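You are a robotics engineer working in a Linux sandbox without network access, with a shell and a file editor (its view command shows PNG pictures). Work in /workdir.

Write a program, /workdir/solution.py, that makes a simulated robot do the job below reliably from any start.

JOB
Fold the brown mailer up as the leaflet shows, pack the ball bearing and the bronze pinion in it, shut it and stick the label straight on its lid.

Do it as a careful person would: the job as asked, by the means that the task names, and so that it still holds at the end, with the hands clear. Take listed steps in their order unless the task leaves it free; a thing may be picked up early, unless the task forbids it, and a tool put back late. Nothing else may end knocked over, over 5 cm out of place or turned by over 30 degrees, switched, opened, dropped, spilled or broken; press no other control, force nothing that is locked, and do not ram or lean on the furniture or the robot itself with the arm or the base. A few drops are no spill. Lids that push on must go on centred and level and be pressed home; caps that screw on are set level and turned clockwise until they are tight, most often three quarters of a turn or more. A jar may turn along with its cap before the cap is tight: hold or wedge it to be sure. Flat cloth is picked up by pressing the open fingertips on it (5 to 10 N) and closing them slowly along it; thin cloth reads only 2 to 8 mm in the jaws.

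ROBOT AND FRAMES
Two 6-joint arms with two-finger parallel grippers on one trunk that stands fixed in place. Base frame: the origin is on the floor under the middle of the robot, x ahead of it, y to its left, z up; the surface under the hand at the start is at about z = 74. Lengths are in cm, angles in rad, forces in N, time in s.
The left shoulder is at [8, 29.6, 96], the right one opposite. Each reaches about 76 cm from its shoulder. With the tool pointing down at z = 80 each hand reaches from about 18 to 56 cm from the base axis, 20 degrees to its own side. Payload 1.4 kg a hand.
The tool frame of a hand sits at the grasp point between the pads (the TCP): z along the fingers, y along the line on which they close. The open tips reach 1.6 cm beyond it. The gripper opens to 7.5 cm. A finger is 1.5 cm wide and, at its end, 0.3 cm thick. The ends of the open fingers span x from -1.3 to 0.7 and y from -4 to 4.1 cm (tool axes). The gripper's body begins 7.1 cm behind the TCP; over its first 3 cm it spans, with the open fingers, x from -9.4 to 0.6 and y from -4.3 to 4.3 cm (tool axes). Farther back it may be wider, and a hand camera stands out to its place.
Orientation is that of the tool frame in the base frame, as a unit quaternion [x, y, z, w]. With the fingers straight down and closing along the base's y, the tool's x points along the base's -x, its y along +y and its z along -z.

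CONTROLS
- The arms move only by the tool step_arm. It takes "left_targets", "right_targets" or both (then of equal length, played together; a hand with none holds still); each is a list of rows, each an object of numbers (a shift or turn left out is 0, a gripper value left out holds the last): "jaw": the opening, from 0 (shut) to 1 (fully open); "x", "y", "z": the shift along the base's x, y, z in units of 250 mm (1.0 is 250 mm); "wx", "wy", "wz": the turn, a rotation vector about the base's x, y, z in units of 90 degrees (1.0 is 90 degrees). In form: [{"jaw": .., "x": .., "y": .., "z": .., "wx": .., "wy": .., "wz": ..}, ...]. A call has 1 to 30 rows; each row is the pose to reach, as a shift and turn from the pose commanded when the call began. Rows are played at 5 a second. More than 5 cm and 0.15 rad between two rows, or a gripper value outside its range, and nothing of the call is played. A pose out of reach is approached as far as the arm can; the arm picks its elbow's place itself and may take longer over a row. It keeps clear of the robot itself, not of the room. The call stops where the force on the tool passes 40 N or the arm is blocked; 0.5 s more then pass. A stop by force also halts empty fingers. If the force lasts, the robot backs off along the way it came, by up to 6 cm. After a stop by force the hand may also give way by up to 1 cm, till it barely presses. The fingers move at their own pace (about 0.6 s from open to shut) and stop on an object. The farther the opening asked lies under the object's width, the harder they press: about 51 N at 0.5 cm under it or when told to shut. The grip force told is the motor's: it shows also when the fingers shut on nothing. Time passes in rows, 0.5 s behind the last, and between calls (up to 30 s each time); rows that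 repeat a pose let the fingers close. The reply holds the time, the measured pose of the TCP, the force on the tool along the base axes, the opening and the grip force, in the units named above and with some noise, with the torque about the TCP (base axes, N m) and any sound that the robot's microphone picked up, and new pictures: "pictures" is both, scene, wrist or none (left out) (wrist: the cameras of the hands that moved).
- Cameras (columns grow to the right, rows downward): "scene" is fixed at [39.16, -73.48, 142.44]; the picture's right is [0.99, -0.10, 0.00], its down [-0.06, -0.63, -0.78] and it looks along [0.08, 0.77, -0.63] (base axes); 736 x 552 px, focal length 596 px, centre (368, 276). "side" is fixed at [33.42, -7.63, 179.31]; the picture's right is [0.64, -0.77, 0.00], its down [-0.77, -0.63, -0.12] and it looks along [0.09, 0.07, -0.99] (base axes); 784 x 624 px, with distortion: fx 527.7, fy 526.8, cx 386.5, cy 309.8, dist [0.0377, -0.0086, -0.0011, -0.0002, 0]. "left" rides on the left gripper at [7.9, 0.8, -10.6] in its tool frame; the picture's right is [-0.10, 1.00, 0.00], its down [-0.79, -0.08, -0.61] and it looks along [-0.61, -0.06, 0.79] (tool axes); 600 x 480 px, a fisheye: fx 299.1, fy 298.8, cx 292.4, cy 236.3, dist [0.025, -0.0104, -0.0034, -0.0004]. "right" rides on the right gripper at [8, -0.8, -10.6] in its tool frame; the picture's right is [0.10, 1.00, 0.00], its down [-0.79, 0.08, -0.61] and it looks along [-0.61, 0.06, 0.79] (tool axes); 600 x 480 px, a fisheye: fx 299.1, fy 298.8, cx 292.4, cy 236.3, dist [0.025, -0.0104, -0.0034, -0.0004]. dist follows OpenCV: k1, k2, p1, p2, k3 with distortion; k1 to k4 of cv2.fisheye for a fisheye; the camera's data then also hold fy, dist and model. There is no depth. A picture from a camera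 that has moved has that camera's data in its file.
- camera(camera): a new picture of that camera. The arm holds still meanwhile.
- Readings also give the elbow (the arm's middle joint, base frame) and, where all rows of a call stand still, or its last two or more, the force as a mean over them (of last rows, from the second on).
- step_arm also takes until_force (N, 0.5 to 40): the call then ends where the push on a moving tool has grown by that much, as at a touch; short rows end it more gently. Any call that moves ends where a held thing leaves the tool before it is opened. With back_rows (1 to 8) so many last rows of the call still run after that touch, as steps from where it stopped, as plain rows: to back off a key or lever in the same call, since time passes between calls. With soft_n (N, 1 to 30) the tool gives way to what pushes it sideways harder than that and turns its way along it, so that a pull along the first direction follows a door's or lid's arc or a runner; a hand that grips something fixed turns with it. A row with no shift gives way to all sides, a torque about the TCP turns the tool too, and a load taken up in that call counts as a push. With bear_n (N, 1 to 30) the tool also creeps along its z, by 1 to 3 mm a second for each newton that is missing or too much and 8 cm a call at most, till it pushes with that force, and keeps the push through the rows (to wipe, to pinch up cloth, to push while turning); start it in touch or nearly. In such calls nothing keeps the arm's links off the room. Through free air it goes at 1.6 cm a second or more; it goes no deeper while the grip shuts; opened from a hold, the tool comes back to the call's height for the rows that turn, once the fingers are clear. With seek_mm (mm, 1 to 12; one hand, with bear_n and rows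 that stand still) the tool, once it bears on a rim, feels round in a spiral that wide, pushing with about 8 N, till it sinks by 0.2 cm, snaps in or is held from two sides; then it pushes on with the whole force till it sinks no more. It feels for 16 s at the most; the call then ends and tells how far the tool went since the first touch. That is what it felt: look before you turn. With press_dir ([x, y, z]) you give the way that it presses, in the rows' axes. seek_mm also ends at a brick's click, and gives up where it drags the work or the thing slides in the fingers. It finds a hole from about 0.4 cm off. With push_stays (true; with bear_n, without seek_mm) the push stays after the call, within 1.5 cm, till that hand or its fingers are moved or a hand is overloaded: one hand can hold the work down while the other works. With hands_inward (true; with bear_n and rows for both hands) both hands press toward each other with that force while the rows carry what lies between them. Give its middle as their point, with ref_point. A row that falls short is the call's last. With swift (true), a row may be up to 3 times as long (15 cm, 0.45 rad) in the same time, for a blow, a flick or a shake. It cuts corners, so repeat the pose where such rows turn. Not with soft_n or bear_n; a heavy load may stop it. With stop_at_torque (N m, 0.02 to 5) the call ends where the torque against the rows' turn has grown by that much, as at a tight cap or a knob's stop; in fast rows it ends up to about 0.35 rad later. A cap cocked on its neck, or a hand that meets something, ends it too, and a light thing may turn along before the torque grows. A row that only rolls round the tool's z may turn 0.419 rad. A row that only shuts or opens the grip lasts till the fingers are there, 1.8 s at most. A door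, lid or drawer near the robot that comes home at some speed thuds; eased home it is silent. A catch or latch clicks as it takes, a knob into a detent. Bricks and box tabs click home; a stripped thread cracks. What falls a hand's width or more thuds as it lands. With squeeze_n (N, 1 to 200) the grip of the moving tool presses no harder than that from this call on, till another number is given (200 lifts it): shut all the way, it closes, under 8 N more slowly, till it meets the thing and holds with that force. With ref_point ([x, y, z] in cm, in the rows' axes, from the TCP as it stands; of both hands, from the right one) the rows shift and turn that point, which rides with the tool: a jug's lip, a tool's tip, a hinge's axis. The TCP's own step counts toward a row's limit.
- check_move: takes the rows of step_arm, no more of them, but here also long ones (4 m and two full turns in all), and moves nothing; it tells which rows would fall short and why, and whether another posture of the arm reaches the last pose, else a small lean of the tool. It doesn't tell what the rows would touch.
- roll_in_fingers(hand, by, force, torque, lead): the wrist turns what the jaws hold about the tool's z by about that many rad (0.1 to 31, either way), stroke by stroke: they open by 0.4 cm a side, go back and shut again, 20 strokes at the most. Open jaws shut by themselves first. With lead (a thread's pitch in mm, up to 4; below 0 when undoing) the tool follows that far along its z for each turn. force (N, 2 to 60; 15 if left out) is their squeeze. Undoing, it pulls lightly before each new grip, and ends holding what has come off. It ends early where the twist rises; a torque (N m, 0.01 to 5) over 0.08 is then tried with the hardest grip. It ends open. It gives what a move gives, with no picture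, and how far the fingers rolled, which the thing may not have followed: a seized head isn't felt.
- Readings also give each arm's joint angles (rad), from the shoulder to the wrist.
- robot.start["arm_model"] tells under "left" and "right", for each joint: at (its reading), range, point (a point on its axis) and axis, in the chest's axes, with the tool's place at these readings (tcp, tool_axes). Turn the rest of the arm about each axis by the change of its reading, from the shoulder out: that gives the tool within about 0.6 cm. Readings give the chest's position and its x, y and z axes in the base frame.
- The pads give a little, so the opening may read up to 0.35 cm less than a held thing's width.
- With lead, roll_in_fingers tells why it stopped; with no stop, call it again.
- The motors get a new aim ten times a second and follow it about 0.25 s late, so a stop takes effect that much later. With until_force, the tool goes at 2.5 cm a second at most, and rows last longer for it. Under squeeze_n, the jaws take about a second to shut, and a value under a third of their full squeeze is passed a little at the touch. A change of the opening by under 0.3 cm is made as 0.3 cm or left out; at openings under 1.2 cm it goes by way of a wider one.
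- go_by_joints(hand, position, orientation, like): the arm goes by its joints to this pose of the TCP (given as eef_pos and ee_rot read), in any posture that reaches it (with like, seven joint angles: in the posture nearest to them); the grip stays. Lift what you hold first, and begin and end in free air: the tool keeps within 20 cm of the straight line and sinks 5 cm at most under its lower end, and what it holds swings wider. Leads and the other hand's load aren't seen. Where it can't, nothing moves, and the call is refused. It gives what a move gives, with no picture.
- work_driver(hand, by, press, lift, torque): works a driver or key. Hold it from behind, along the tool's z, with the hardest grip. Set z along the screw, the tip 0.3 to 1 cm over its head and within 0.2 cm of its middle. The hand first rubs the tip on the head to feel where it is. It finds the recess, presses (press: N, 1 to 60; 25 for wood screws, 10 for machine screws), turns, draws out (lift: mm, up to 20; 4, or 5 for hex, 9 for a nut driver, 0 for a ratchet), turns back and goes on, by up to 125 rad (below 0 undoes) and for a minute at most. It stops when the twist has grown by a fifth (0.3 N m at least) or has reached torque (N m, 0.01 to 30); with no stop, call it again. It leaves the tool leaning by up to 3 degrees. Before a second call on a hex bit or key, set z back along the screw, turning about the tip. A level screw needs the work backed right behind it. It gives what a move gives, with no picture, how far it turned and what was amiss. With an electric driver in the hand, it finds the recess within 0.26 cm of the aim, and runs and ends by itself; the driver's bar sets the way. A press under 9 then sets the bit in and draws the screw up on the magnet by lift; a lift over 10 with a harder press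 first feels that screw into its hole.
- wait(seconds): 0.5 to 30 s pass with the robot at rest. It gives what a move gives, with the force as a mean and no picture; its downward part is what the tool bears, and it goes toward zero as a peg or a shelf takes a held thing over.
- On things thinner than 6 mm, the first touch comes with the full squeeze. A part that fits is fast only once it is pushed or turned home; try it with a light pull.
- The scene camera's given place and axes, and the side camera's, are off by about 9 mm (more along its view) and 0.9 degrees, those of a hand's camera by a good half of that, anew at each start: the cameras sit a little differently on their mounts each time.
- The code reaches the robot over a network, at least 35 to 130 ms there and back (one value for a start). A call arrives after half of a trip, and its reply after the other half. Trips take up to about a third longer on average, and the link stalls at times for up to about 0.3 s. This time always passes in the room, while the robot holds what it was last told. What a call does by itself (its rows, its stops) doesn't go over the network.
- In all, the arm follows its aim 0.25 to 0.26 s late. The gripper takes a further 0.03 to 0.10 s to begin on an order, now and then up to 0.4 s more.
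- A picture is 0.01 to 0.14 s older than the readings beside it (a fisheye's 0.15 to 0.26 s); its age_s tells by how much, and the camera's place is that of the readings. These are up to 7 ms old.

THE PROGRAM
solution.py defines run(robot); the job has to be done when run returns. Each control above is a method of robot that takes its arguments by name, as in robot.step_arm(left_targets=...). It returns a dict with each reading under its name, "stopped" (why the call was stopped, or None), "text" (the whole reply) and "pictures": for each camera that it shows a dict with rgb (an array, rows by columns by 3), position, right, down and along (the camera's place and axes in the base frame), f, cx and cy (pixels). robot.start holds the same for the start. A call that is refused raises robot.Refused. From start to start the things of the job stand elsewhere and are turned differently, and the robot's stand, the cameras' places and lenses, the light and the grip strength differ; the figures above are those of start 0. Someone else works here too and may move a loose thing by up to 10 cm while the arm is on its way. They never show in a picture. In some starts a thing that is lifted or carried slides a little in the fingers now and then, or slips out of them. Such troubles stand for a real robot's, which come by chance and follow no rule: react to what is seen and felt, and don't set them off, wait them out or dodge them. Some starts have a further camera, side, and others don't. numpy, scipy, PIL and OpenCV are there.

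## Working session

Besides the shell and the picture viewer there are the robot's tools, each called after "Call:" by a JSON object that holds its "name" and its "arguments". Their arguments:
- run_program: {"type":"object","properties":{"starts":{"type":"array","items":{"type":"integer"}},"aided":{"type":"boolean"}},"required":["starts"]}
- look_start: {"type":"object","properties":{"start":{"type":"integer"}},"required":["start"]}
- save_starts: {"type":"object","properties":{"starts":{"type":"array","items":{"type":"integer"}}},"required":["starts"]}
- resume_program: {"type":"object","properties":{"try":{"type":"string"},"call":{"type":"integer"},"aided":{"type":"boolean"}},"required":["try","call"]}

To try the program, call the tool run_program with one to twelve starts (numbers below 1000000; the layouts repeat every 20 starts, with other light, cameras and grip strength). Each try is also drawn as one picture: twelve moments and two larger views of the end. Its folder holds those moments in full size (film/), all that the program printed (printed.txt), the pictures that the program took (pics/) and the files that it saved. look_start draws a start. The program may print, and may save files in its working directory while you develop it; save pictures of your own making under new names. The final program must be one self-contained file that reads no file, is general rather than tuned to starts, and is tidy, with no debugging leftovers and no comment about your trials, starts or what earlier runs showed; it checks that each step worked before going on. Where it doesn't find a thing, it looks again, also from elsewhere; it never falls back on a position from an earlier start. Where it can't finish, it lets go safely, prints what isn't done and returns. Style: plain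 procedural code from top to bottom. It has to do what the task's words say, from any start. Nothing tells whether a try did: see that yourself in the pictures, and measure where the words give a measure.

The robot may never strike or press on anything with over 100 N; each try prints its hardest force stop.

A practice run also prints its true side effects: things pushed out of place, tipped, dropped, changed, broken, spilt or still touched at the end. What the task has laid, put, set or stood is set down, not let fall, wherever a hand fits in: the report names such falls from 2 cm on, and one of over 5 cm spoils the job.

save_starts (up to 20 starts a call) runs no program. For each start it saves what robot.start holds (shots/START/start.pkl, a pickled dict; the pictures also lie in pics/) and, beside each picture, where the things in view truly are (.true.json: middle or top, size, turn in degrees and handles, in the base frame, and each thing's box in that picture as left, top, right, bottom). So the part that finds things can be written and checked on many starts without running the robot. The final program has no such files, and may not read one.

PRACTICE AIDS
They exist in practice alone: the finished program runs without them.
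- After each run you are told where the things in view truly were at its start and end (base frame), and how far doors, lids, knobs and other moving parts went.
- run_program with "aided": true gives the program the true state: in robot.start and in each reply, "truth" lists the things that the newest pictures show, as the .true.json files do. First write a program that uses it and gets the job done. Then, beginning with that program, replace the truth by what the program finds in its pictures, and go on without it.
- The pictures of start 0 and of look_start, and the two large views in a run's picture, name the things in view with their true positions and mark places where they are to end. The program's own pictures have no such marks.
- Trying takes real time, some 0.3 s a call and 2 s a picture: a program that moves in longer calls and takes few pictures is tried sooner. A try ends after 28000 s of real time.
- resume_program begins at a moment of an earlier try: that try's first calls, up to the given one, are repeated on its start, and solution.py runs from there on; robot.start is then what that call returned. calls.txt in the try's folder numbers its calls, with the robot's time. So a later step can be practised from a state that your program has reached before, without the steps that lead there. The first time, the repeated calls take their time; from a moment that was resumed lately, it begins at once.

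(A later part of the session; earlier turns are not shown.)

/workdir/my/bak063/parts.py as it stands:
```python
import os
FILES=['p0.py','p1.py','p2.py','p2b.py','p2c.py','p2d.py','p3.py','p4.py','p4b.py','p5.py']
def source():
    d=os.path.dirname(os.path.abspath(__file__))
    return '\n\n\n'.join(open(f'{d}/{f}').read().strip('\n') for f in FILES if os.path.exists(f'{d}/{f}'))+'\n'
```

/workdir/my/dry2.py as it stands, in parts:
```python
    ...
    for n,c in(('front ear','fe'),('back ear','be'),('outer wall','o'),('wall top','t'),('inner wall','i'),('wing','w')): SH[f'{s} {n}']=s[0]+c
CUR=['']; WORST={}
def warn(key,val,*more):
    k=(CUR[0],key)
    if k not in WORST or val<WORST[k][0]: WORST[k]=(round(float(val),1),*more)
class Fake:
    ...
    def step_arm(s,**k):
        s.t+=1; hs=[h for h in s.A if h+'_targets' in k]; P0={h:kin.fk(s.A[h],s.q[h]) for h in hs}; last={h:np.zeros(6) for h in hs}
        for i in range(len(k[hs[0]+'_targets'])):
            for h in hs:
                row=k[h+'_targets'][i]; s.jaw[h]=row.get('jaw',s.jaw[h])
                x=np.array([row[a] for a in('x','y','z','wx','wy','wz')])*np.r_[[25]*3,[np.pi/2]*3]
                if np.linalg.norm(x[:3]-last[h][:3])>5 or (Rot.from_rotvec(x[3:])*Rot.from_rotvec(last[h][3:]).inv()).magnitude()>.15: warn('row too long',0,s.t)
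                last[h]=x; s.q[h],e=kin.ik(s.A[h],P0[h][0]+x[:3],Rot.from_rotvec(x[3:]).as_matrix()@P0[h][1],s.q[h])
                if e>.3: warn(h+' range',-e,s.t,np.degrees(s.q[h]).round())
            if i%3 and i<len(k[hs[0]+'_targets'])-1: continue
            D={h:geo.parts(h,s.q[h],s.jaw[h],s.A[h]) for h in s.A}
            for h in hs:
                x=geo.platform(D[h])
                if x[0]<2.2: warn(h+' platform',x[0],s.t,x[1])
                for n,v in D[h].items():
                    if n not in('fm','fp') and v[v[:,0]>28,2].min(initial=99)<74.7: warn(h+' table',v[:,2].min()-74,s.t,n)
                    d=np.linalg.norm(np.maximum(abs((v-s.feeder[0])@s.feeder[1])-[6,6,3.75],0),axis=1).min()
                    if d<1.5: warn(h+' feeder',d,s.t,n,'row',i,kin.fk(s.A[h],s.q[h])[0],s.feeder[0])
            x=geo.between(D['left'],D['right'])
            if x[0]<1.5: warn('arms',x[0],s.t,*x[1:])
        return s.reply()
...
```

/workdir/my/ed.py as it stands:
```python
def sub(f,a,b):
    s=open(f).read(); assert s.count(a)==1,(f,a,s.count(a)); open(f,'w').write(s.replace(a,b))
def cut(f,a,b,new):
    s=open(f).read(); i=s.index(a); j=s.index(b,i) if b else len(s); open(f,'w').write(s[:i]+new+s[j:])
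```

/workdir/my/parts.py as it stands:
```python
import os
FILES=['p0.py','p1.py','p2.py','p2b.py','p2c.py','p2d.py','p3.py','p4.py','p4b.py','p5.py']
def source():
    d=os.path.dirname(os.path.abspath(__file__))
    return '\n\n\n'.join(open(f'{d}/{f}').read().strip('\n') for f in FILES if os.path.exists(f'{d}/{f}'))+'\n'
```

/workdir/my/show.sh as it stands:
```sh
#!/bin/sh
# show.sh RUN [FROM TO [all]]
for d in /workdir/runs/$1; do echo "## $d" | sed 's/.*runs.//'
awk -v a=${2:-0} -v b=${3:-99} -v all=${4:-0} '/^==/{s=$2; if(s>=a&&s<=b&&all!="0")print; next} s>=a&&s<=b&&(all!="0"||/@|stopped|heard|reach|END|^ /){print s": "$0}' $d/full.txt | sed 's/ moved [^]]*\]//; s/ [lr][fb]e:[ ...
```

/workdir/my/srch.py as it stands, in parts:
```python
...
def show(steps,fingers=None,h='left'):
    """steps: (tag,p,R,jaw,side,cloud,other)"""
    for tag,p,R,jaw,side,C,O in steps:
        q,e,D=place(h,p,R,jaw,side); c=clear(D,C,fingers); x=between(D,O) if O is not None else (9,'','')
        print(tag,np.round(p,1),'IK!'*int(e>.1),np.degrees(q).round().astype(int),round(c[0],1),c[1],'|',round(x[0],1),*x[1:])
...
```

```bash
cd /workdir/my && sh show.sh '067_*' 6 7 | grep -v -E 'END|FAILED|gains'; grep -h FAILED ../runs/067*/full.txt | sort | uniq -c; sh show.sh '067_start[34]' 0 1 | head -30
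```

```text
067_start11
6: @214 box [37.9 3.9 -0.5] n533 ERR [-0.1 -0.1 -0.7] [38. 4. 0.2] t0 BA=85 rbe=89 | BA:85/85
6: @224 box [38.2 2.6 2.6] n488 ERR [-0.1 0. 0.4] [38.3 2.6 2.2] t0 rfe=94 low=81 rbe=93 lwt=6 liw=6 lbe=88 | BA:86/85 low:87/81
7: @232 box [38.3 2.5 2.1] n458 ERR [-0.2 -0.1 -0.1] [38.5 2.5 2.2] t0 lfe=90 low=90 lwt=69 liw=111 | lwt:75/69 liw:105/111
7: @258 box [39.4 3.3 -2.4] n728 ERR [-0.1 -0. -0.5] [39.5 3.3 -1.8] t0 rfe=88 rbe=87 lwt=77 liw=102 | lwt:68/77
067_start16
6: @206 box [36.1 4.1 -0.9] n422 ERR [-0.1 -0.1 -0.2] [36.2 4.2 -0.8] t0 rfe=89 rbe=89 BA=84 | BA:85/84
6: @216 box [36.5 2.7 4.1] n353 ERR [-0. 0.3 -0.1] [36.6 2.5 4.2] t1 rfe=94 rbe=93 low=81 lwt=6 liw=6 | BA:85/84 low:86/81
7: @224 box [36.7 2.6 3.9] n365 ERR [-0.1 -0. -0.3] [36.8 2.7 4.2] t1 low=90 lwt=70 liw=110 lbe=90 | lwt:75/70 liw:105/110
7: @250 box [37.1 3. 1.6] n708 ERR [ 0. -0.1 -0.6] [37.1 3.1 2.2] t0 rfe=87 rbe=86 liw=108 | 
067_start2
6: @206 box [36.4 3.6 -1. ] n476 ERR [-0. 0.1 0.4] [36.5 3.5 -1.3] t0 rbe=89 BA=85 | BA:86/85
6: @216 box [36.9 2.8 2.5] n383 ERR [-0. 0. -0.2] [37. 2.8 2.7] t0 rfe=93 rbe=93 low=82 lwt=6 liw=6 | BA:86/85 low:87/82
7: 219 l F[-2 3 4] w2.94 g2 left hand out of reach, approached as far as the arm can: row 1 (row 1: the arm would meet the other arm; short by 0.6 cm and 0.017 rad)
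7: 220 l F[-2 4 3] w2.94 g2 left hand out of reach, approached as far as the arm can: row 1 (row 1: the arm would meet the other arm; short by 1.9 cm and 0.052 rad)
7: 221 l F[-1 3 4] w2.94 g2 left hand out of reach, approached as far as the arm can: row 1 (row 1: the arm would meet the other arm; short by 2.2 cm and 0.052 rad)
7: 222 l F[-2 3 2] w3.0 g1 left hand out of reach, approached as far as the arm can: row 1 (row 1: the arm would meet the other arm; short by 2.5 cm and 0.052 rad)
7: 223 l F[-2 4 2] w3.0 g2 left hand out of reach, approached as far as the arm can: row 1 (row 1: the arm would meet the other arm; short by 1.8 cm and 0.017 rad)
7: 224 l F[-2 4 2] w3.0 g2 left hand out of reach, approached as far as the arm can: row 1 (row 1: the arm would meet the other arm; short by 1.8 cm and 0.017 rad)
7: @229 box [37.4 2.1 1. ] n378 ERR [-0.1 -0.2 0.3] [37.5 2.2 0.7] t1 lfe=90 low=90 lwt=72 liw=108 lbe=90 | 
7: @255 box [37.3 3. 2. ] n631 ERR [ 0. -0. 0.3] [37.3 3. 1.7] t0 rfe=88 lfe=87 rbe=87 low=52 lwt=53 liw=62 lbe=86 | low:70/52 lwt:75/53 liw:106/62
067_start3
6: @222 box [36.8 4. -1.5] n541 ERR [-0.1 0. 0.4] [36.8 4. -1.9] t0 FR=87 rbe=89 BA=85 | BA:85/85
6: @232 box [37.3 2.8 2.4] n483 ERR [-0. 0.1 0.3] [37.3 2.7 2.1] t0 rfe=93 rbe=93 low=80 liw=6 lwt=6 | BA:85/85 low:87/80
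7: 234 l F[-3 4 4] w3.29 g2 left hand out of reach, approached as far as the arm can: row 12 (row 12: the arm would meet the other arm; short by 0.3 cm and 0.035 rad)
7: 235 l F[-1 3 2] w2.92 g2 left hand out of reach, approached as far as the arm can: row 1 (row 1: the arm would meet the other arm; short by 0.6 cm and 0.105 rad)
7: 236 l F[-2 4 3] w2.92 g2 left hand out of reach, approached as far as the arm can: row 1 (row 1: the arm would meet the other arm; short by 0.6 cm and 0.087 rad)
7: 237 l F[-2 4 3] w2.92 g2 left hand out of reach, approached as far as the arm can: row 1 (row 1: the arm would meet the other arm; short by 1.0 cm and 0.035 rad)
7: 238 l F[-2 3 2] w2.92 g2 left hand out of reach, approached as far as the arm can: row 1 (row 1: the arm would meet the other arm; short by 1.3 cm and 0.052 rad)
7: 239 l F[-1 4 2] w2.92 g3 left hand out of reach, approached as far as the arm can: row 1 (row 1: the arm would meet the other arm; short by 1.7 cm and 0.07 rad)
7: 240 l F[-2 4 1] w2.92 g2 left hand out of reach, approached as far as the arm can: row 1 (row 1: the arm would meet the other arm; short by 2.0 cm and 0.087 rad)
7: 241 l F[-2 5 1] w3.02 g2 left hand out of reach, approached as far as the arm can: row 1 (row 1: the arm would meet the other arm; short by 2.4 cm and 0.105 rad)
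7: 242 l F[-2 2 1] w3.02 g2 left hand out of reach, approached as far as the arm can: row 1 (row 1: the arm would meet the other arm; short by 2.2 cm and 0.087 rad)
7: 243 l F[-2 4 2] w3.02 g2 left hand out of reach, approached as far as the arm can: row 1 (row 1: the arm would meet the other arm; short by 2.2 cm and 0.087 rad)
7: 244 l F[-1 7 4] w1.85 g48 left hand out of reach, approached as far as the arm can: row 1 (row 1: the arm would meet the other arm; short by 2.0 cm and 0.087 rad)
7: 245 l F[-2 7 3] w1.83 g47 left hand out of reach, approached as far as the arm can: row 1 (row 1: the arm would meet the other arm; short by 2.3 cm and 0.07 rad)
7: 246 l F[-2 6 3] w1.82 g47 left hand out of reach, approached as far as the arm can: row 1 (row 1: the arm would meet the other arm; short by 2.4 cm and 0.07 rad)
7: 247 l F[-2 7 5] w1.81 g46 left hand out of reach, approached as far as the arm can: row 1 (row 1: the arm would meet the other arm; short by 2.2 cm and 0.07 rad)
7: 248 l F[-2 6 6] w1.79 g46 left hand out of reach, approached as far as the arm can: row 1 (row 1: the arm would meet the other arm; short by 2.4 cm and 0.07 rad)
7: @252 box [37.3 2.2 2.7] n502 ERR [-0.1 -0.1 -0.3] [37.4 2.3 3.1] t0 lfe=89 low=89 liw=77 lwt=88 lbe=89 | lwt:76/88 liw:105/77
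7: 253 l F[-2 6 6] w1.79 g26 left hand out of reach, approached as far as the arm can: row 1 (row 1: the arm would meet the other arm; short by 1.7 cm and 0.07 rad)
7: 254 l F[-2 6 7] w1.78 g25 left hand out of reach, approached as far as the arm can: row 1 (row 1: the arm would meet the other arm; short by 1.9 cm and 0.07 rad)
7: 255 l F[-3 7 6] w1.78 g25 left hand out of reach, approached as far as the arm can: row 1 (row 1: the arm would meet the other arm; short by 1.9 cm and 0.07 rad)
7: 256 l F[-2 6 5] w1.77 g25 left hand out of reach, approached as far as the arm can: row 1 (row 1: the arm would meet the other arm; short by 1.1 cm and 0.087 rad)
7: 257 l F[-2 6 7] w1.77 g24 left hand out of reach, approached as far as the arm can: row 1 (row 1: the arm would meet the other arm; short by 1.1 cm and 0.105 rad)
7: 258 l F[-1 5 6] w1.76 g24 left hand out of reach, approached as far as the arm can: row 1 (row 1: the arm would meet the other arm; short by 1.0 cm and 0.087 rad)
7: 259 l F[-2 6 6] w1.76 g23 left hand out of reach, approached as far as the arm can: row 1 (row 1: the arm would meet the other arm; short by 1.6 cm and 0.122 rad)
7: 260 l F[-2 5 7] w1.76 g24 left hand out of reach, approached as far as the arm can: row 1 (row 1: the arm would meet the other arm; short by 1.6 cm and 0.122 rad)
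7: 261 l F[-3 5 6] w1.74 g24 left hand out of reach, approached as far as the arm can: row 1 (row 1: the arm would meet the other arm; short by 1.9 cm and 0.14 rad)
7: 262 l F[-4 5 6] w1.74 g23 left hand out of reach, approached as far as the arm can: row 1 (row 1: the arm would meet the other arm; short by 1.8 cm and 0.122 rad)
7: 263 l F[-1 5 4] w1.78 g7 left hand out of reach, approached as far as the arm can: row 1 (row 1: the arm would meet the other arm; short by 1.6 cm and 0.122 rad)
7: 264 l F[-1 3 6] w1.78 g6 left hand out of reach, approached as far as the arm can: row 1 (row 1: the arm would meet the other arm; short by 1.0 cm and 0.087 rad)
7: 265 l F[-1 4 3] w1.78 g7 left hand out of reach, approached as far as the arm can: row 1 (row 1: the arm would meet the other arm; short by 1.7 cm and 0.14 rad)
7: 266 l F[-1 4 4] w1.77 g7 left hand out of reach, approached as far as the arm can: row 1 (row 1: the arm would meet the other arm; short by 1.6 cm and 0.122 rad)
7: 267 l F[-2 4 4] w1.77 g8 left hand out of reach, approached as far as the arm can: row 1 (row 1: the arm would meet the other arm; short by 1.7 cm and 0.122 rad)
7: 268 l F[-1 4 3] w1.77 g7 left hand out of reach, approached as far as the arm can: row 1 (row 1: the arm would meet the other arm; short by 1.8 cm and 0.122 rad)
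7: 269 l F[-2 4 3] w1.77 g7 left hand out of reach, approached as far as the arm can: row 1 (row 1: the arm would meet the other arm; short by 1.8 cm and 0.122 rad)
7: 270 l F[-1 5 4] w1.77 g7 left hand out of reach, approached as far as the arm can: row 1 (row 1: the arm would meet the other arm; short by 1.6 cm and 0.122 rad)
7: 271 l F[-1 5 4] w1.77 g7 left hand out of reach, approached as far as the arm can: row 1 (row 1: the arm would meet the other arm; short by 1.8 cm and 0.122 rad)
7: 272 l F[-1 4 3] w1.77 g7 left hand out of reach, approached as far as the arm can: row 1 (row 1: the arm would meet the other arm; short by 1.8 cm and 0.122 rad)
7: 273 l F[-1 4 4] w1.77 g7 left hand out of reach, approached as far as the arm can: row 1 (row 1: the arm would meet the other arm; short by 1.8 cm and 0.122 rad)
7: 274 l F[-2 3 4] w1.77 g6 left hand out of reach, approached as far as the arm can: row 1 (row 1: the arm would meet the other arm; short by 1.5 cm and 0.105 rad)
7: 275 l F[-1 5 4] w1.77 g7 left hand out of reach, approached as far as the arm can: row 1 (row 1: the arm would meet the other arm; short by 0.9 cm and 0.087 rad)
7: 276 l F[-1 3 3] w1.77 g7 left hand out of reach, approached as far as the arm can: row 1 (row 1: the arm would meet the other arm; short by 1.5 cm and 0.122 rad)
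7: 277 l F[-1 4 4] w1.77 g7 left hand out of reach, approached as far as the arm can: row 1 (row 1: the arm would meet the other arm; short by 1.7 cm and 0.122 rad)
7: 278 l F[-1 4 3] w1.77 g6 left hand out of reach, approached as far as the arm can: row 1 (row 1: the arm would meet the other arm; short by 1.8 cm and 0.105 rad)
7: 279 l F[-1 4 3] w1.77 g6 left hand out of reach, approached as far as the arm can: row 1 (row 1: the arm would meet the other arm; short by 1.9 cm and 0.122 rad)
7: 280 l F[-1 4 4] w1.77 g7 left hand out of reach, approached as far as the arm can: row 1 (row 1: the arm would meet the other arm; short by 1.8 cm and 0.122 rad)
7: 281 l F[-1 5 4] w1.77 g7 left hand out of reach, approached as far as the arm can: row 1 (row 1: the arm would meet the other arm; short by 1.1 cm and 0.07 rad)
7: 282 l F[-2 4 3] w1.77 g6 left hand out of reach, approached as far as the arm can: row 1 (row 1: the arm would meet the other arm; short by 0.9 cm and 0.07 rad)
7: 283 l F[-2 4 3] w1.77 g6 left hand out of reach, approached as far as the arm can: row 1 (row 1: the arm would meet the other arm; short by 1.5 cm and 0.122 rad)
7: 284 l F[-2 4 3] w1.77 g7 left hand out of reach, approached as far as the arm can: row 1 (row 1: the arm would meet the other arm; short by 1.6 cm and 0.105 rad)
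7: 285 l F[-1 4 3] w1.77 g6 left hand out of reach, approached as far as the arm can: row 1 (row 1: the arm would meet the other arm; short by 1.9 cm and 0.105 rad)
7: 286 l F[-1 4 2] w1.77 g7 left hand out of reach, approached as far as the arm can: row 1 (row 1: the arm would meet the other arm; short by 1.9 cm and 0.122 rad)
7: 287 l F[-1 4 3] w1.77 g6 left hand out of reach, approached as far as the arm can: row 1 (row 1: the arm would meet the other arm; short by 2.0 cm and 0.122 rad)
7: 288 l F[-1 4 2] w1.77 g7 left hand out of reach, approached as far as the arm can: row 1 (row 1: the arm would meet the other arm; short by 1.8 cm and 0.105 rad)
7: 289 l F[0 4 4] w1.77 g6 left hand out of reach, approached as far as the arm can: row 1 (row 1: the arm would meet the other arm; short by 0.9 cm and 0.07 rad)
7: 290 l F[-2 4 3] w1.77 g7 left hand out of reach, approached as far as the arm can: row 1 (row 1: the arm would meet the other arm; short by 1.6 cm and 0.122 rad)
7: 291 l F[-1 5 3] w1.76 g6 left hand out of reach, approached as far as the arm can: row 1 (row 1: the arm would meet the other arm; short by 1.7 cm and 0.122 rad)
7: 292 l F[-1 4 3] w1.76 g6 left hand out of reach, approached as far as the arm can: row 1 (row 1: the arm would meet the other arm; short by 2.0 cm and 0.105 rad)
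7: 293 l F[-1 4 3] w1.76 g7 left hand out of reach, approached as far as the arm can: row 1 (row 1: the arm would meet the other arm; short by 2.0 cm and 0.122 rad)
7: 294 l F[-2 5 3] w1.76 g7 left hand out of reach, approached as far as the arm can: row 1 (row 1: the arm would meet the other arm; short by 2.1 cm and 0.122 rad)
7: 295 l F[-2 4 2] w1.76 g6 left hand out of reach, approached as far as the arm can: row 1 (row 1: the arm would meet the other arm; short by 2.0 cm and 0.122 rad)
7: 296 l F[-3 6 5] w1.7 g22 left hand out of reach, approached as far as the arm can: row 1 (row 1: the arm would meet the other arm; short by 2.0 cm and 0.105 rad)
7: 297 l F[-3 6 6] w1.69 g22 left hand out of reach, approached as far as the arm can: row 1 (row 1: the arm would meet the other arm; short by 1.0 cm and 0.087 rad)
7: 298 l F[-3 6 5] w1.69 g22 left hand out of reach, approached as far as the arm can: row 1 (row 1: the arm would meet the other arm; short by 1.8 cm and 0.14 rad)
7: 299 l F[-3 6 4] w1.68 g21 left hand out of reach, approached as far as the arm can: row 1 (row 1: the arm would meet the other arm; short by 1.8 cm and 0.122 rad)
7: 300 l F[-3 6 5] w1.68 g21 left hand out of reach, approached as far as the arm can: row 1 (row 1: the arm would meet the other arm; short by 1.8 cm and 0.122 rad)
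7: 301 l F[0 4 4] w1.72 g7 left hand out of reach, approached as far as the arm can: row 1 (row 1: the arm would meet the other arm; short by 1.6 cm and 0.122 rad)
7: 302 l F[-2 4 4] w1.72 g7 left hand out of reach, approached as far as the arm can: row 1 (row 1: the arm would meet the other arm; short by 1.1 cm and 0.087 rad)
7: 303 l F[-1 4 4] w1.72 g7 left hand out of reach, approached as far as the arm can: row 1 (row 1: the arm would meet the other arm; short by 1.5 cm and 0.122 rad)
7: 304 l F[0 4 3] w1.72 g6 left hand out of reach, approached as far as the arm can: row 1 (row 1: the arm would meet the other arm; short by 1.7 cm and 0.122 rad)
7: 305 l F[0 4 4] w1.72 g7 left hand out of reach, approached as far as the arm can: row 1 (row 1: the arm would meet the other arm; short by 1.6 cm and 0.105 rad)
7: 306 l F[0 4 4] w1.72 g7 left hand out of reach, approached as far as the arm can: row 1 (row 1: the arm would meet the other arm; short by 1.8 cm and 0.122 rad)
7: 307 l F[0 4 4] w1.72 g7 left hand out of reach, approached as far as the arm can: row 1 (row 1: the arm would meet the other arm; short by 1.8 cm and 0.122 rad)
7: 308 l F[-2 3 4] w1.72 g7 left hand out of reach, approached as far as the arm can: row 1 (row 1: the arm would meet the other arm; short by 1.8 cm and 0.122 rad)
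7: 309 l F[0 4 3] w1.72 g6 left hand out of reach, approached as far as the arm can: row 1 (row 1: the arm would meet the other arm; short by 1.7 cm and 0.122 rad)
7: 310 l F[0 3 4] w1.72 g7 left hand out of reach, approached as far as the arm can: row 1 (row 1: the arm would meet the other arm; short by 1.8 cm and 0.122 rad)
7: 311 l F[-1 2 4] w1.72 g6 left hand out of reach, approached as far as the arm can: row 1 (row 1: the arm would meet the other arm; short by 1.6 cm and 0.122 rad)
7: 312 l F[-1 4 3] w1.72 g6 left hand out of reach, approached as far as the arm can: row 1 (row 1: the arm would meet the other arm; short by 1.4 cm and 0.105 rad)
< truncated lines 101-186 >
...uld meet the other arm; short by 1.7 cm and 0.122 rad)
7: 296 l F[-2 5 3] w1.72 g7 left hand out of reach, approached as far as the arm can: row 1 (row 1: the arm would meet the other arm; short by 1.8 cm and 0.122 rad)
7: 297 l F[-1 5 3] w1.72 g7 left hand out of reach, approached as far as the arm can: row 1 (row 1: the arm would meet the other arm; short by 1.8 cm and 0.122 rad)
7: 298 l F[-2 5 2] w1.72 g7 left hand out of reach, approached as far as the arm can: row 1 (row 1: the arm would meet the other arm; short by 1.7 cm and 0.122 rad)
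7: 299 l F[-1 4 3] w1.72 g7 left hand out of reach, approached as far as the arm can: row 1 (row 1: the arm would meet the other arm; short by 1.7 cm and 0.122 rad)
7: 300 l F[-2 5 3] w1.72 g6 left hand out of reach, approached as far as the arm can: row 1 (row 1: the arm would meet the other arm; short by 1.7 cm and 0.122 rad)
7: 301 l F[-3 5 2] w1.72 g7 left hand out of reach, approached as far as the arm can: row 1 (row 1: the arm would meet the other arm; short by 1.8 cm and 0.122 rad)
7: 302 l F[-2 4 3] w1.72 g7 left hand out of reach, approached as far as the arm can: row 1 (row 1: the arm would meet the other arm; short by 1.7 cm and 0.122 rad)
7: 303 l F[-1 4 3] w1.72 g7 left hand out of reach, approached as far as the arm can: row 1 (row 1: the arm would meet the other arm; short by 1.4 cm and 0.105 rad)
7: 304 l F[-2 5 3] w1.72 g7 left hand out of reach, approached as far as the arm can: row 1 (row 1: the arm would meet the other arm; short by 0.9 cm and 0.087 rad)
7: 305 l F[-2 5 3] w1.72 g7 left hand out of reach, approached as far as the arm can: row 1 (row 1: the arm would meet the other arm; short by 1.5 cm and 0.122 rad)
7: 306 l F[-2 4 4] w1.72 g7 left hand out of reach, approached as far as the arm can: row 1 (row 1: the arm would meet the other arm; short by 1.6 cm and 0.105 rad)
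7: 307 l F[-2 4 3] w1.72 g6 left hand out of reach, approached as far as the arm can: row 1 (row 1: the arm would meet the other arm; short by 1.8 cm and 0.105 rad)
7: 308 l F[-2 4 2] w1.72 g7 left hand out of reach, approached as far as the arm can: row 1 (row 1: the arm would meet the other arm; short by 1.9 cm and 0.122 rad)
7: 309 l F[-2 4 3] w1.71 g7 left hand out of reach, approached as far as the arm can: row 1 (row 1: the arm would meet the other arm; short by 1.8 cm and 0.122 rad)
7: 310 l F[-2 4 4] w1.71 g7 left hand out of reach, approached as far as the arm can: row 1 (row 1: the arm would meet the other arm; short by 1.2 cm and 0.07 rad)
7: 311 l F[-2 4 3] w1.71 g6 left hand out of reach, approached as far as the arm can: row 1 (row 1: the arm would meet the other arm; short by 0.9 cm and 0.07 rad)
7: 312 l F[-2 4 2] w1.71 g6 left hand out of reach, approached as far as the arm can: row 1 (row 1: the arm would meet the other arm; short by 1.5 cm and 0.122 rad)
7: 313 l F[-1 4 4] w1.71 g6 left hand out of reach, approached as far as the arm can: row 1 (row 1: the arm would meet the other arm; short by 1.7 cm and 0.105 rad)
7: 314 l F[-1 5 2] w1.71 g6 left hand out of reach, approached as far as the arm can: row 1 (row 1: the arm would meet the other arm; short by 1.7 cm and 0.105 rad)
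7: 315 l F[-2 4 3] w1.71 g6 left hand out of reach, approached as far as the arm can: row 1 (row 1: the arm would meet the other arm; short by 2.1 cm and 0.122 rad)
7: 316 l F[-1 5 3] w1.71 g6 left hand out of reach, approached as far as the arm can: row 1 (row 1: the arm would meet the other arm; short by 2.2 cm and 0.122 rad)
7: 317 l F[-2 5 2] w1.71 g6 left hand out of reach, approached as far as the arm can: row 1 (row 1: the arm would meet the other arm; short by 2.1 cm and 0.122 rad)
7: 318 l F[-2 5 2] w1.71 g6 left hand out of reach, approached as far as the arm can: row 1 (row 1: the arm would meet the other arm; short by 0.9 cm and 0.07 rad)
7: 319 l F[-1 4 4] w1.71 g6 left hand out of reach, approached as far as the arm can: row 1 (row 1: the arm would meet the other arm; short by 1.5 cm and 0.122 rad)
7: 320 l F[-2 5 3] w1.71 g6 left hand out of reach, approached as far as the arm can: row 1 (row 1: the arm would meet the other arm; short by 1.7 cm and 0.105 rad)
7: 321 l F[-1 5 4] w1.71 g7 left hand out of reach, approached as far as the arm can: row 1 (row 1: the arm would meet the other arm; short by 2.0 cm and 0.105 rad)
7: 322 l F[-2 4 3] w1.71 g6 left hand out of reach, approached as far as the arm can: row 1 (row 1: the arm would meet the other arm; short by 2.1 cm and 0.122 rad)
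7: 323 l F[-1 5 2] w1.71 g6 left hand out of reach, approached as far as the arm can: row 1 (row 1: the arm would meet the other arm; short by 2.1 cm and 0.122 rad)
7: 324 l F[-1 6 3] w1.71 g6 left hand out of reach, approached as far as the arm can: row 1 (row 1: the arm would meet the other arm; short by 2.1 cm and 0.122 rad)
7: 325 l F[0 3 4] w1.64 g18 left hand out of reach, approached as far as the arm can: row 1 (row 1: the arm would meet the other arm; short by 2.6 cm and 0.14 rad)
7: 326 l F[-1 4 4] w1.63 g17 left hand out of reach, approached as far as the arm can: row 1 (row 1: the arm would meet the other arm; short by 1.0 cm and 0.087 rad)
7: 327 l F[-1 5 4] w1.63 g17 left hand out of reach, approached as far as the arm can: row 1 (row 1: the arm would meet the other arm; short by 1.2 cm and 0.087 rad)
7: 328 l F[-2 4 4] w1.62 g17 left hand out of reach, approached as far as the arm can: row 1 (row 1: the arm would meet the other arm; short by 2.0 cm and 0.122 rad)
7: 329 l F[-1 3 4] w1.62 g17 left hand out of reach, approached as far as the arm can: row 1 (row 1: the arm would meet the other arm; short by 1.9 cm and 0.122 rad)
7: 330 l F[-1 4 4] w1.65 g6 left hand out of reach, approached as far as the arm can: row 1 (row 1: the arm would meet the other arm; short by 1.6 cm and 0.122 rad)
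7: 331 l F[-1 3 3] w1.65 g7 left hand out of reach, approached as far as the arm can: row 1 (row 1: the arm would meet the other arm; short by 1.0 cm and 0.087 rad)
7: 332 l F[-1 4 3] w1.65 g7 left hand out of reach, approached as far as the arm can: row 1 (row 1: the arm would meet the other arm; short by 1.5 cm and 0.122 rad)
7: 333 l F[-2 5 3] w1.65 g6 left hand out of reach, approached as far as the arm can: row 1 (row 1: the arm would meet the other arm; short by 1.6 cm and 0.122 rad)
7: 334 l F[-1 4 3] w1.65 g7 left hand out of reach, approached as far as the arm can: row 1 (row 1: the arm would meet the other arm; short by 1.8 cm and 0.105 rad)
7: 335 l F[-2 4 4] w1.65 g7 left hand out of reach, approached as far as the arm can: row 1 (row 1: the arm would meet the other arm; short by 1.7 cm and 0.122 rad)
7: 336 l F[-2 4 3] w1.65 g7 left hand out of reach, approached as far as the arm can: row 1 (row 1: the arm would meet the other arm; short by 1.7 cm and 0.122 rad)
7: 337 l F[-2 4 3] w1.65 g6 left hand out of reach, approached as far as the arm can: row 1 (row 1: the arm would meet the other arm; short by 1.7 cm and 0.122 rad)
7: 338 l F[-2 4 3] w1.64 g7 left hand out of reach, approached as far as the arm can: row 1 (row 1: the arm would meet the other arm; short by 1.8 cm and 0.122 rad)
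7: 339 l F[-2 4 3] w1.64 g7 left hand out of reach, approached as far as the arm can: row 1 (row 1: the arm would meet the other arm; short by 1.7 cm and 0.122 rad)
7: 340 l F[-1 5 3] w1.64 g6 left hand out of reach, approached as far as the arm can: row 1 (row 1: the arm would meet the other arm; short by 1.7 cm and 0.122 rad)
7: 341 l F[-2 4 3] w1.64 g7 left hand out of reach, approached as far as the arm can: row 1 (row 1: the arm would meet the other arm; short by 1.3 cm and 0.105 rad)
7: 342 l F[-1 5 2] w1.64 g7 left hand out of reach, approached as far as the arm can: row 1 (row 1: the arm would meet the other arm; short by 0.9 cm and 0.07 rad)
7: 343 l F[-2 4 3] w1.64 g7 left hand out of reach, approached as far as the arm can: row 1 (row 1: the arm would meet the other arm; short by 1.5 cm and 0.122 rad)
7: 344 l F[-1 5 3] w1.64 g6 left hand out of reach, approached as far as the arm can: row 1 (row 1: the arm would meet the other arm; short by 1.6 cm and 0.105 rad)
7: 345 l F[-1 4 3] w1.64 g6 left hand out of reach, approached as far as the arm can: row 1 (row 1: the arm would meet the other arm; short by 1.8 cm and 0.105 rad)
7: 346 l F[-2 4 2] w1.64 g6 left hand out of reach, approached as far as the arm can: row 1 (row 1: the arm would meet the other arm; short by 1.8 cm and 0.122 rad)
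7: 347 l F[-2 4 3] w1.64 g7 left hand out of reach, approached as far as the arm can: row 1 (row 1: the arm would meet the other arm; short by 1.9 cm and 0.122 rad)
7: 348 l F[-1 4 4] w1.64 g6 left hand out of reach, approached as far as the arm can: row 1 (row 1: the arm would meet the other arm; short by 1.2 cm and 0.087 rad)
7: 349 l F[-2 5 3] w1.64 g6 left hand out of reach, approached as far as the arm can: row 1 (row 1: the arm would meet the other arm; short by 1.8 cm and 0.14 rad)
7: 350 l F[-2 5 2] w1.64 g6 left hand out of reach, approached as far as the arm can: row 1 (row 1: the arm would meet the other arm; short by 1.6 cm and 0.105 rad)
7: 351 l F[-1 4 2] w1.64 g7 left hand out of reach, approached as far as the arm can: row 1 (row 1: the arm would meet the other arm; short by 1.7 cm and 0.105 rad)
7: 352 l F[-1 4 4] w1.64 g6 left hand out of reach, approached as far as the arm can: row 1 (row 1: the arm would meet the other arm; short by 2.5 cm and 0.14 rad)
7: 353 l F[-2 4 3] w1.64 g6 left hand out of reach, approached as far as the arm can: row 1 (row 1: the arm would meet the other arm; short by 2.0 cm and 0.122 rad)
7: 354 l F[-1 4 2] w1.64 g6 left hand out of reach, approached as far as the arm can: row 1 (row 1: the arm would meet the other arm; short by 2.1 cm and 0.122 rad)
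7: 355 l F[-2 5 2] w1.64 g6 left hand out of reach, approached as far as the arm can: row 1 (row 1: the arm would meet the other arm; short by 1.8 cm and 0.087 rad)
7: 356 l F[-1 4 3] w1.64 g6 left hand out of reach, approached as far as the arm can: row 1 (row 1: the arm would meet the other arm; short by 1.6 cm and 0.14 rad)
7: 357 l F[-2 5 4] w1.64 g6 left hand out of reach, approached as far as the arm can: row 1 (row 1: the arm would meet the other arm; short by 1.6 cm and 0.122 rad)
7: 358 l F[-1 5 2] w1.64 g6 left hand out of reach, approached as far as the arm can: row 1 (row 1: the arm would meet the other arm; short by 1.7 cm and 0.105 rad)
7: 359 l F[-1 4 2] w1.64 g6 left hand out of reach, approached as far as the arm can: row 1 (row 1: the arm would meet the other arm; short by 2.0 cm and 0.105 rad)
7: 360 l F[-1 4 3] w1.64 g6 left hand out of reach, approached as far as the arm can: row 1 (row 1: the arm would meet the other arm; short by 2.1 cm and 0.122 rad)
7: 361 l F[-2 6 2] w1.64 g6 left hand out of reach, approached as far as the arm can: row 1 (row 1: the arm would meet the other arm; short by 2.2 cm and 0.122 rad)
7: 362 l F[-1 4 3] w1.63 g6 left hand out of reach, approached as far as the arm can: row 1 (row 1: the arm would meet the other arm; short by 2.0 cm and 0.122 rad)
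7: 363 l F[-6 5 12] w1.58 g13 left hand out of reach, approached as far as the arm can: row 3 (row 3: the arm would meet the other arm; short by 1.7 cm and 0.087 rad)
7: 364 l F[-6 6 13] w1.57 g13 left hand out of reach, approached as far as the arm can: row 1 (row 1: the arm would meet the other arm; short by 0.5 cm and 0.07 rad)
7: 365 l F[-6 6 13] w1.57 g12 left hand out of reach, approached as far as the arm can: row 1 (row 1: the arm would meet the other arm; short by 0.5 cm and 0.07 rad)
7: 366 l F[-6 5 13] w1.57 g13 left hand out of reach, approached as far as the arm can: row 1 (row 1: the arm would meet the other arm; short by 1.3 cm and 0.122 rad)
7: 367 l F[-6 5 13] w1.57 g12 left hand out of reach, approached as far as the arm can: row 1 (row 1: the arm would meet the other arm; short by 1.5 cm and 0.122 rad)
7: 368 l F[-2 3 7] w1.8 g18 left hand out of reach, approached as far as the arm can: row 1 (row 1: the arm would meet the other arm; short by 1.3 cm and 0.122 rad)
7: 369 l F[-2 4 4] w1.61 g6 left hand out of reach, approached as far as the arm can: row 1 (row 1: the arm would meet the other arm; short by 0.8 cm and 0.087 rad)
7: 370 l F[-2 3 3] w1.73 g4 left hand out of reach, approached as far as the arm can: row 1 (row 1: the arm would meet the other arm; short by 0.8 cm and 0.105 rad)
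7: @378 box [36.8 3. 2.2] n747 ERR [-0.1 -0. -0.8] [36.9 3. 3. ] t0 rfe=87 lfe=86 liw=57 lwt=54 low=52 rbe=87 lbe=87 | lwt:70/54 liw:103/57
067_start5
6: @206 box [37.8 3.8 1.9] n473 ERR [-0.1 0. -0.3] [37.8 3.7 2.2] t0 FR=86 BA=86 | BA:86/86
6: @216 box [38.3 2.9 1. ] n342 ERR [-0.1 0.1 -0.2] [38.3 2.8 1.2] t1 rfe=92 low=82 rbe=92 lwt=6 lbe=88 liw=6 | BA:86/86 low:88/82
7: 219 l F[-2 3 4] w2.95 g2 left hand out of reach, approached as far as the arm can: row 1 (row 1: the arm would meet the other arm; short by 0.8 cm and 0.017 rad)
7: 220 l F[-2 4 3] w2.95 g2 left hand out of reach, approached as far as the arm can: row 1 (row 1: the arm would meet the other arm; short by 1.9 cm and 0.07 rad)
7: 221 l F[-2 4 3] w2.95 g1 left hand out of reach, approached as far as the arm can: row 1 (row 1: the arm would meet the other arm; short by 2.5 cm and 0.07 rad)
7: 222 l F[-2 3 1] w3.02 g3 left hand out of reach, approached as far as the arm can: row 1 (row 1: the arm would meet the other arm; short by 2.8 cm and 0.07 rad)
7: 223 l F[0 2 2] w3.02 g2 left hand out of reach, approached as far as the arm can: row 1 (row 1: the arm would meet the other arm; short by 2.1 cm and 0.035 rad)
7: 224 l F[0 3 1] w3.02 g2 left hand out of reach, approached as far as the arm can: row 1 (row 1: the arm would meet the other arm; short by 2.1 cm and 0.035 rad)
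7: @229 box [38.6 2.1 0.6] n366 ERR [-0.1 -0. -0.6] [38.7 2.1 1.2] t1 rfe=94 low=90 lwt=82 liw=85 | lwt:75/82 liw:105/85
7: @255 box [38.7 3.1 1.4] n728 ERR [-0.1 0. 0.2] [38.8 3. 1.2] t0 rfe=87 low=52 rbe=87 lwt=55 lbe=86 liw=61 | lwt:74/55 liw:105/61
      6   FAILED RuntimeError('the tabs do not click')
067_start3
1: @108 box [ 43.6 1.5 -17.9] n691 ERR [0. 0. 0.] [ 43.5 1.5 -17.9] t0 | 
1: @116 box [38.2 3.9 -6.4] n582 ERR [-0. -0. -0.4] [38.2 4. -5.9] t0 | 
1: @124 box [36.9 4.2 -3.5] n564 ERR [-0. -0. -0.6] [36.9 4.2 -2.9] t0 | 
1: @132 box [37. 4. -0.5] n553 ERR [-0.1 -0. 0.4] [37. 4.1 -0.9] t0 | 
1: @142 box [37. 4.1 -0.6] n395 ERR [-0.3 0. 0.3] [37.2 4.1 -0.9] t14 BA=14 | BA:0/14
1: gains BA[ 0 -58 -134 -199]
067_start4
1: @108 box [ 42.8 2.2 -11.9] n651 ERR [-0. 0. 0.] [ 42.8 2.2 -12. ] t0 | 
1: @116 box [36.2 3.9 -4.4] n502 ERR [-0. -0. -0.4] [36.3 3.9 -4. ] t0 | 
1: @124 box [36.2 4.1 1.3] n514 ERR [-0.1 -0. -0.7] [36.3 4.1 2. ] t0 | 
1: @134 box [36. 4.2 0.9] n371 ERR [-0.3 -0. -0.1] [36.3 4.2 1. ] t14 BA=14 | BA:0/14
1: gains BA[ 0 -43 -99 -152]
```

```bash
cd /workdir/my && for r in 067_start11 067_start2 064_start7 064_start13 060_start1; do sh show.sh $r 7 7 all | cut -c1-60 | grep -v '@' | sed 's/^7: [0-9]* //' | tr '\n' '|' | cut -c1-900; echo; done
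```

```text
067_start11|l F[0 1 2] w6.08 g0|l F[-2 4 4] w2.87 g2|l F[-1 1 5] w3.25 g0|l F[ 0 -1 1] w0.84 g60|l F[ 2 -1 -3] w1.3 g2|l F[-6 4 14] w1.31 g4|l F[-6 4 11] w0.92 g37|l F[-7 6 18] w0.92 g37|l F[-9 6 29] w0.92 g38|l F[-8 5 27] w1.46 g3|l F[-3 2 9] w1.44 g1|l F[-5 3 9] w1.1 g5|l F[-5 4 18] w1.1 g4|l F[-6 7 32] w1.1 g4|l F[-5 5 29] w1.46 g3|l F[-4 2 7] w1.43 g1|l F[-3 4 8] w1.13 g6|l F[-5 4 21] w1.13 g6|l F[-5 6 33] w1.13 g6|l F[-4 5 33] w1.46 g2|l F[-2 2 8] w1.44 g1|l F[-1 0 -2] w1.85 g0|7: FAILED RuntimeError('the tabs do not click')|l F[ 2 -2 0] w2.95 g0|l F[-2 0 0] w7.49 g0|r F[-1 0 1] w1.31 g0|r F[-3 0 0] w7.5 g0|7: END [39.5 3.3 -1.8] t0 |

067_start2|l F[-2 2 2] w6.07 g0|l F[-2 4 4] w2.94 g2|l F[-2 3 4] w2.94 g2 left hand out of reach, approach|l F[-2 4 3] w2.94 g2 left hand out of reach, approach|l F[-1 3 4] w2.94 g2 left hand out of reach, approach|l F[-2 3 2] w3.0 g1 left hand out of reach, approache|l F[-2 4 2] w3.0 g2 left hand out of reach, approache|l F[-2 4 2] w3.0 g2 left hand out of reach, approache|l F[-5 2 13] w0.84 g54|l F[-3 3 0] w1.47 g1|l F[-3 4 12] w1.43 g3|l F[-4 4 9] w1.43 g4|l F[-2 4 12] w1.43 g4|l F[ 0 1 17] w1.41 g2|l F[-2 6 20] w1.47 g8|l F[-6 6 7] w1.43 g7|l F[-5 5 8] w1.43 g7|l F[-3 3 13] w1.43 g7|l F[-1 2 19] w1.41 g6|l F[-2 3 20] w1.41 g6|l F[-5 5 10] w1.41 g5|l F[-4 5 7] w1.41 g6|l F[-3 3 12] w1.39 g5|l F[-1 2 22] w1.39 g5|l F[-1 2 24] w1.39 g4|l F[-5 5 6] w1.39 g5|l F[-1 3 1] w1.91 g2|7: FAILED RuntimeError('the tabs do not click')|l F[-4 3 2] w3.04 g2|l F[-3 -1 -1] w7.48 g0|r F[-2 -2 1] w1.3 g

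064_start7|r F[ 1 2 -3] w0.22 g51|l F[-2 -2 1] w0.0 g37 r F[ 2 1 -1] w0.22 g51|l F[ 1 2 -2] w0.0 g37|l F[ 0 2 -1] w0.0 g37 r F[ 0 -2 1] w0.22 g51|l F[ 0 1 -1] w0.0 g36|r F[ 0 -2 1] w0.22 g51|l F[-2 1 3] w6.05 g1|l F[-3 2 4] w2.86 g2|l F[1 0 6] w3.19 g0|l F[ 3 -3 0] w0.84 g51|l F[ 1 -1 -1] w1.46 g0|l F[-3 1 10] w1.48 g2|l F[-2 2 10] w1.15 g4|l F[-3 3 17] w1.15 g4|l F[-4 2 27] w1.15 g4|l F[-4 1 25] w1.46 g0|l F[-3 2 11] w1.46 g0|l F[-2 2 9] w1.04 g9|l F[-1 2 14] w1.04 g8|l F[-4 1 25] w1.04 g8|l F[-2 0 26] w1.43 g0|l F[-3 0 6] w1.43 g0|l F[-1 0 4] w0.87 g35|l F[-2 0 15] w0.87 g35|l F[-4 2 30] w0.87 g36|l F[-2 0 29] w1.46 g0 heard: click, click|l F[-1 -2 4] w1.46 g0|l F[ 0 -1 -2] w1.85 g0|l F[-2 1 0] w2.16 g0 r F[ 2 2 -1] w2.3 g0|l F[0 0 0] w2.16 g0 r F[2 3 0] w2.3 g0|

064_start13|r F[ 2 1 -3] w0.22 g59|l F[-2 -2 1] w0.0 g45 r F[ 0 1 -1] w0.19 g59|l F[-1 1 -1] w0.0 g45|l F[ 2 1 -3] w0.0 g45 r F[-2 -2 0] w0.19 g59|l F[ 2 1 -1] w0.0 g45|r F[-1 -1 0] w0.19 g60|l F[-1 1 2] w6.07 g1|l F[-2 2 4] w2.98 g1|l F[1 0 6] w3.26 g0|l F[ 3 -4 0] w0.84 g59|l F[ 2 0 -1] w1.44 g0|l F[-4 2 10] w1.44 g0|l F[-2 2 11] w1.2 g4|l F[-3 1 15] w0.94 g6 heard: click, click|l F[-4 1 23] w0.94 g6|l F[-1 0 20] w1.44 g0|l F[ 0 -1 5] w1.44 g0|l F[ 0 -1 -3] w1.82 g0|l F[-2 1 1] w2.14 g0 r F[ 2 1 -1] w2.28 g0|l F[ 2 -2 0] w2.14 g0 r F[2 3 0] w2.28 g0|

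060_start1|r F[-2 -1 1] w3.67|r F[-2 0 0] w0.27|r F[-2 -1 10] w0.27|r F[0 0 2] w2.22|r F[-3 -2 2] w2.22|r F[-2 -2 2] w0.23|l F[ 4 -1 -2] w0.23|l F[ 3 0 -2] w3.74|l F[-1 -1 -2] w3.74|
```

```bash
cd /workdir/my && cat > show.sh <<'E'
#!/bin/sh
# show.sh RUN [FROM TO [all]]
for d in /workdir/runs/$1; do echo "## $d" | sed 's/.*runs.//'
awk -v a=${2:-0} -v b=${3:-99} -v all=${4:-0} '/^==/{s=$2; r=0; if(s>=a&&s<=b&&all!="0")print; next} /reach/{if(r++>1)next} s>=a&&s<=b&&(all!="0"||/@|stopped|heard|reach|END|^ /){print s": "$0}' $d/full.txt | sed 's/ moved [^]]*\]//; s/ [lr][fb]e:[0-9]*\/[0-9]*//g; s/  */ /g; s/, approached as far as the arm can//' | cut -c1-170; done | head -150
E
cat geo.py; cat dry_extra.py
```

```text
"""offline clearance model of the arms"""
from kin import *
from scipy.spatial import cKDTree
def boxpts(lo,hi,s=1.0):
    g=np.stack(np.meshgrid(*[np.linspace(a,b,max(2,int(round((b-a)/s))+1)) for a,b in zip(lo,hi)]),-1).reshape(-1,3)
    return g[((g==lo)|(g==hi)).any(1)]
def cyl(a,b,r,s=1.3):
    a=np.array(a,float);b=np.array(b,float); d=b-a; L=np.linalg.norm(d); d/=L; x=np.cross(d,[.3,.5,.81]); x/=np.linalg.norm(x); y=np.cross(d,x)
    t=np.linspace(0,2*np.pi,int(6.3*r/s)+3)[:-1]; ring=np.cos(t)[:,None]*x+np.sin(t)[:,None]*y
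    return np.concatenate([a+d*k+r*ring for k in np.linspace(0,L,int(L/s)+2)]+[e+ring*r*.5 for e in(a,b)])
def finger(jaw,side):
    P=[]
    for z in np.r_[np.arange(1.6,-4.7,-.4),-4.7,-6]:
        x0=np.interp(z,[-6,-4.9,-4.5,-3.4,-1.6,.4,1.6],[-9.4,-9.4,-7.7,-5.7,-3.7,-1.7,-.45]); t=np.interp(z,[-4.7,-3.5,-2,-.5,1.6],[2.75,2.1,1.3,.6,.3])
        for x in np.linspace(x0,.65,int((.65-x0)/.6)+2):
            for y in (0,t): P.append((x,side*(3.75*jaw+y),z))
    return np.array(P)
def tool(h,jaw):
    k=1 if h=='left' else -1
    return dict(fm=finger(jaw,-1),fp=finger(jaw,1),plate=boxpts((-9.4,-4.3,-9.5),(.6,4.3,-6.5)),motor=cyl((-4.4,0,-9),(-4.4,0,-16),3),
      cam=np.r_[boxpts((7.6,.8*k-1.2,-12.9),(10,.8*k+1.2,-10.6)),np.linspace((0,0,-9),(8,.8*k,-11.7),8)])
TOOLS={}
def parts(h,q,jaw=0,a=None):
    p,R,P,X=fk(a or ARMS[h],q); key=(h,round(jaw,1))
    if key not in TOOLS: TOOLS[key]=tool(*key)
    D={k:v@R.T+p for k,v in TOOLS[key].items()}
    D['j5']=cyl(P[4]-X[4]*3,P[4]+X[4]*3,3); D['w']=cyl(P[3],P[4]-X[4]*4.5,2.5); D['j6']=cyl(P[5],P[5]+X[5]*4,3); D['j4']=cyl(P[3]-X[3]*3,P[3]+X[3]*3,3)
    u=P[3]-P[2]; u/=np.linalg.norm(u); n=np.cross(u,X[2]); n*=np.sign(n[2])
    D['fore']=cyl(P[2]+u*4+n*5,P[3]-u*3,2.8,2)
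    return D
def platform(D):
    return min((np.linalg.norm(np.maximum(np.c_[v[:,0]-15,v[:,2]-84],0),axis=1).min(),k) for k,v in D.items())
def between(A,Bb):
    names=np.concatenate([[k]*len(v) for k,v in Bb.items()]); t=cKDTree(np.concatenate(list(Bb.values()))); best=(99,'','')
    for k,v in A.items():
        d,i=t.query(v,distance_upper_bound=12); j=d.argmin()
        if d[j]<best[0]: best=(d[j],k,names[i[j]])
    return best
def find_label(*a): t=robot.T['label']; return np.array(t['centre']),t['yaw']+90
def usecal(n):
    A=pickle.load(open(f'/workdir/my/cal_{n}.pkl','rb'))[0]; c=calibrate
    def cal(*a):
        for k in HAND: ARM[k].update(errors=A[k]['errors'],real=corrected(ARM[k]['nominal'],A[k]['errors']))
        return c(*a)
    globals().update(calibrate=cal,table_edge=lambda v:{2:27.35,7:27.2,16:27.6,11:28.75}[n])
def see_label(*a): return find_label()
PACKED=set()
def see_part(name,view,near,reach):
    c=in_box((0,0,1)) if name in PACKED else np.array(robot.T[name]['centre'])
    return c if np.abs(c-near)[:2].max()<reach else None
def holds(name): return tip_now(1)[0][2]>0
_put=put_part
def put_part(name,*a): PACKED.add(name); _put(name,*a)
def confirm(f): locate(f)
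def label_in_hand(*a): return np.array([2.6,0,0])
STATE['views']=[0,0,0]
```

```bash
cd /workdir/my && python3 - <<'E'
from ed import *
sub('dry2.py',"if x[0]<1.5: warn('arms',x[0],s.t,*x[1:])","if x[0]<ARMS_GAP: warn('arms',x[0],s.t,*x[1:],s.jaw)")
sub('dry2.py',"CUR=['']; WORST={}","CUR=['']; WORST={}; ARMS_GAP=1.5")
E
for c in 2 7 11 16; do python3 dry2.py $c "usecal($c); ARMS_GAP=6" | grep arms | cut -c1-110; echo; done; tail -12 dry2.py
```

```text
2 fold the front wall arms 4.9 63 fp cam {'left': 1.0, 'right': 0.3}
4 fold the left ears arms 5.9 85 plate plate {'left': 1.0, 'right': 0.3}
5 fold the right ears arms 5.3 103 fm fp {'left': 1.0, 'right': 0.3}
7 fold the left wall arms 3.0 130 j5 w {'left': 1.0, 'right': 0.3}
9 fold the right wall arms 3.8 153 j5 w {'left': 1.0, 'right': 0.3}
11 pack the bronze pinion arms 4.8 193 j5 fp {'left': 1.0, 'right': 0.3}
17 stick the label on arms 2.1 235 fm fp {'left': 1.0, 'right': 0.3}

2 fold the front wall arms 4.3 63 fp cam {'left': 1.0, 'right': 0.3}
4 fold the left ears arms 5.4 85 plate plate {'left': 1.0, 'right': 0.3}
5 fold the right ears arms 4.8 103 plate fp {'left': 1.0, 'right': 0.3}
6 raise the left wall arms 5.4 121 fp plate {'left': 1.0, 'right': 0.3}
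7 fold the left wall arms 2.2 130 j5 w {'left': 1.0, 'right': 0.3}
9 fold the right wall arms 2.9 153 j5 w {'left': 1.0, 'right': 0.3}
11 pack the bronze pinion arms 4.3 193 j5 fp {'left': 1.0, 'right': 0.3}
12 crease the wings arms 5.6 200 j5 j5 {'left': 1.0, 'right': 0.3}
17 stick the label on arms 1.5 229 fm fm {'left': 1.0, 'right': 0.3}

2 fold the front wall arms 4.2 63 fp cam {'left': 1.0, 'right': 0.3}
5 fold the right ears arms 5.9 103 fm fp {'left': 1.0, 'right': 0.3}
7 fold the left wall arms 3.5 130 j5 w {'left': 1.0, 'right': 0.3}
9 fold the right wall arms 4.2 154 j5 w {'left': 1.0, 'right': 0.3}
11 pack the bronze pinion arms 6.0 193 j5 fp {'left': 1.0, 'right': 0.3}
17 stick the label on arms 3.5 235 fm fp {'left': 1.0, 'right': 0.3}

2 fold the front wall arms 4.3 63 fp cam {'left': 1.0, 'right': 0.3}
5 fold the right ears arms 5.4 103 plate fp {'left': 1.0, 'right': 0.3}
7 fold the left wall arms 3.0 130 j5 w {'left': 1.0, 'right': 0.3}
9 fold the right wall arms 3.8 153 j5 w {'left': 1.0, 'right': 0.3}
11 pack the bronze pinion arms 5.1 193 j5 fp {'left': 1.0, 'right': 0.3}
17 stick the label on arms 2.3 235 fm fp {'left': 1.0, 'right': 0.3}

def table_edge(v): return 28
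def require(*a): pass
def calibrate(*a):
    m=robot.T['brown mailer']; STATE['box']=np.array([*m['centre'][:2],m['yaw']+90.]); return True
robot=Fake(int(sys.argv[1])); SKIP=()
exec(open('/workdir/my/dry_extra.py').read())
if len(sys.argv)>2: exec(sys.argv[2])
prepare(robot)
for i,(text,_,step,*args) in enumerate(STEPS):
    CUR[0]=f'{i} {text}'; step(*args)
for k,v in WORST.items(): print(*k,*v)
print('calls',robot.t)
```

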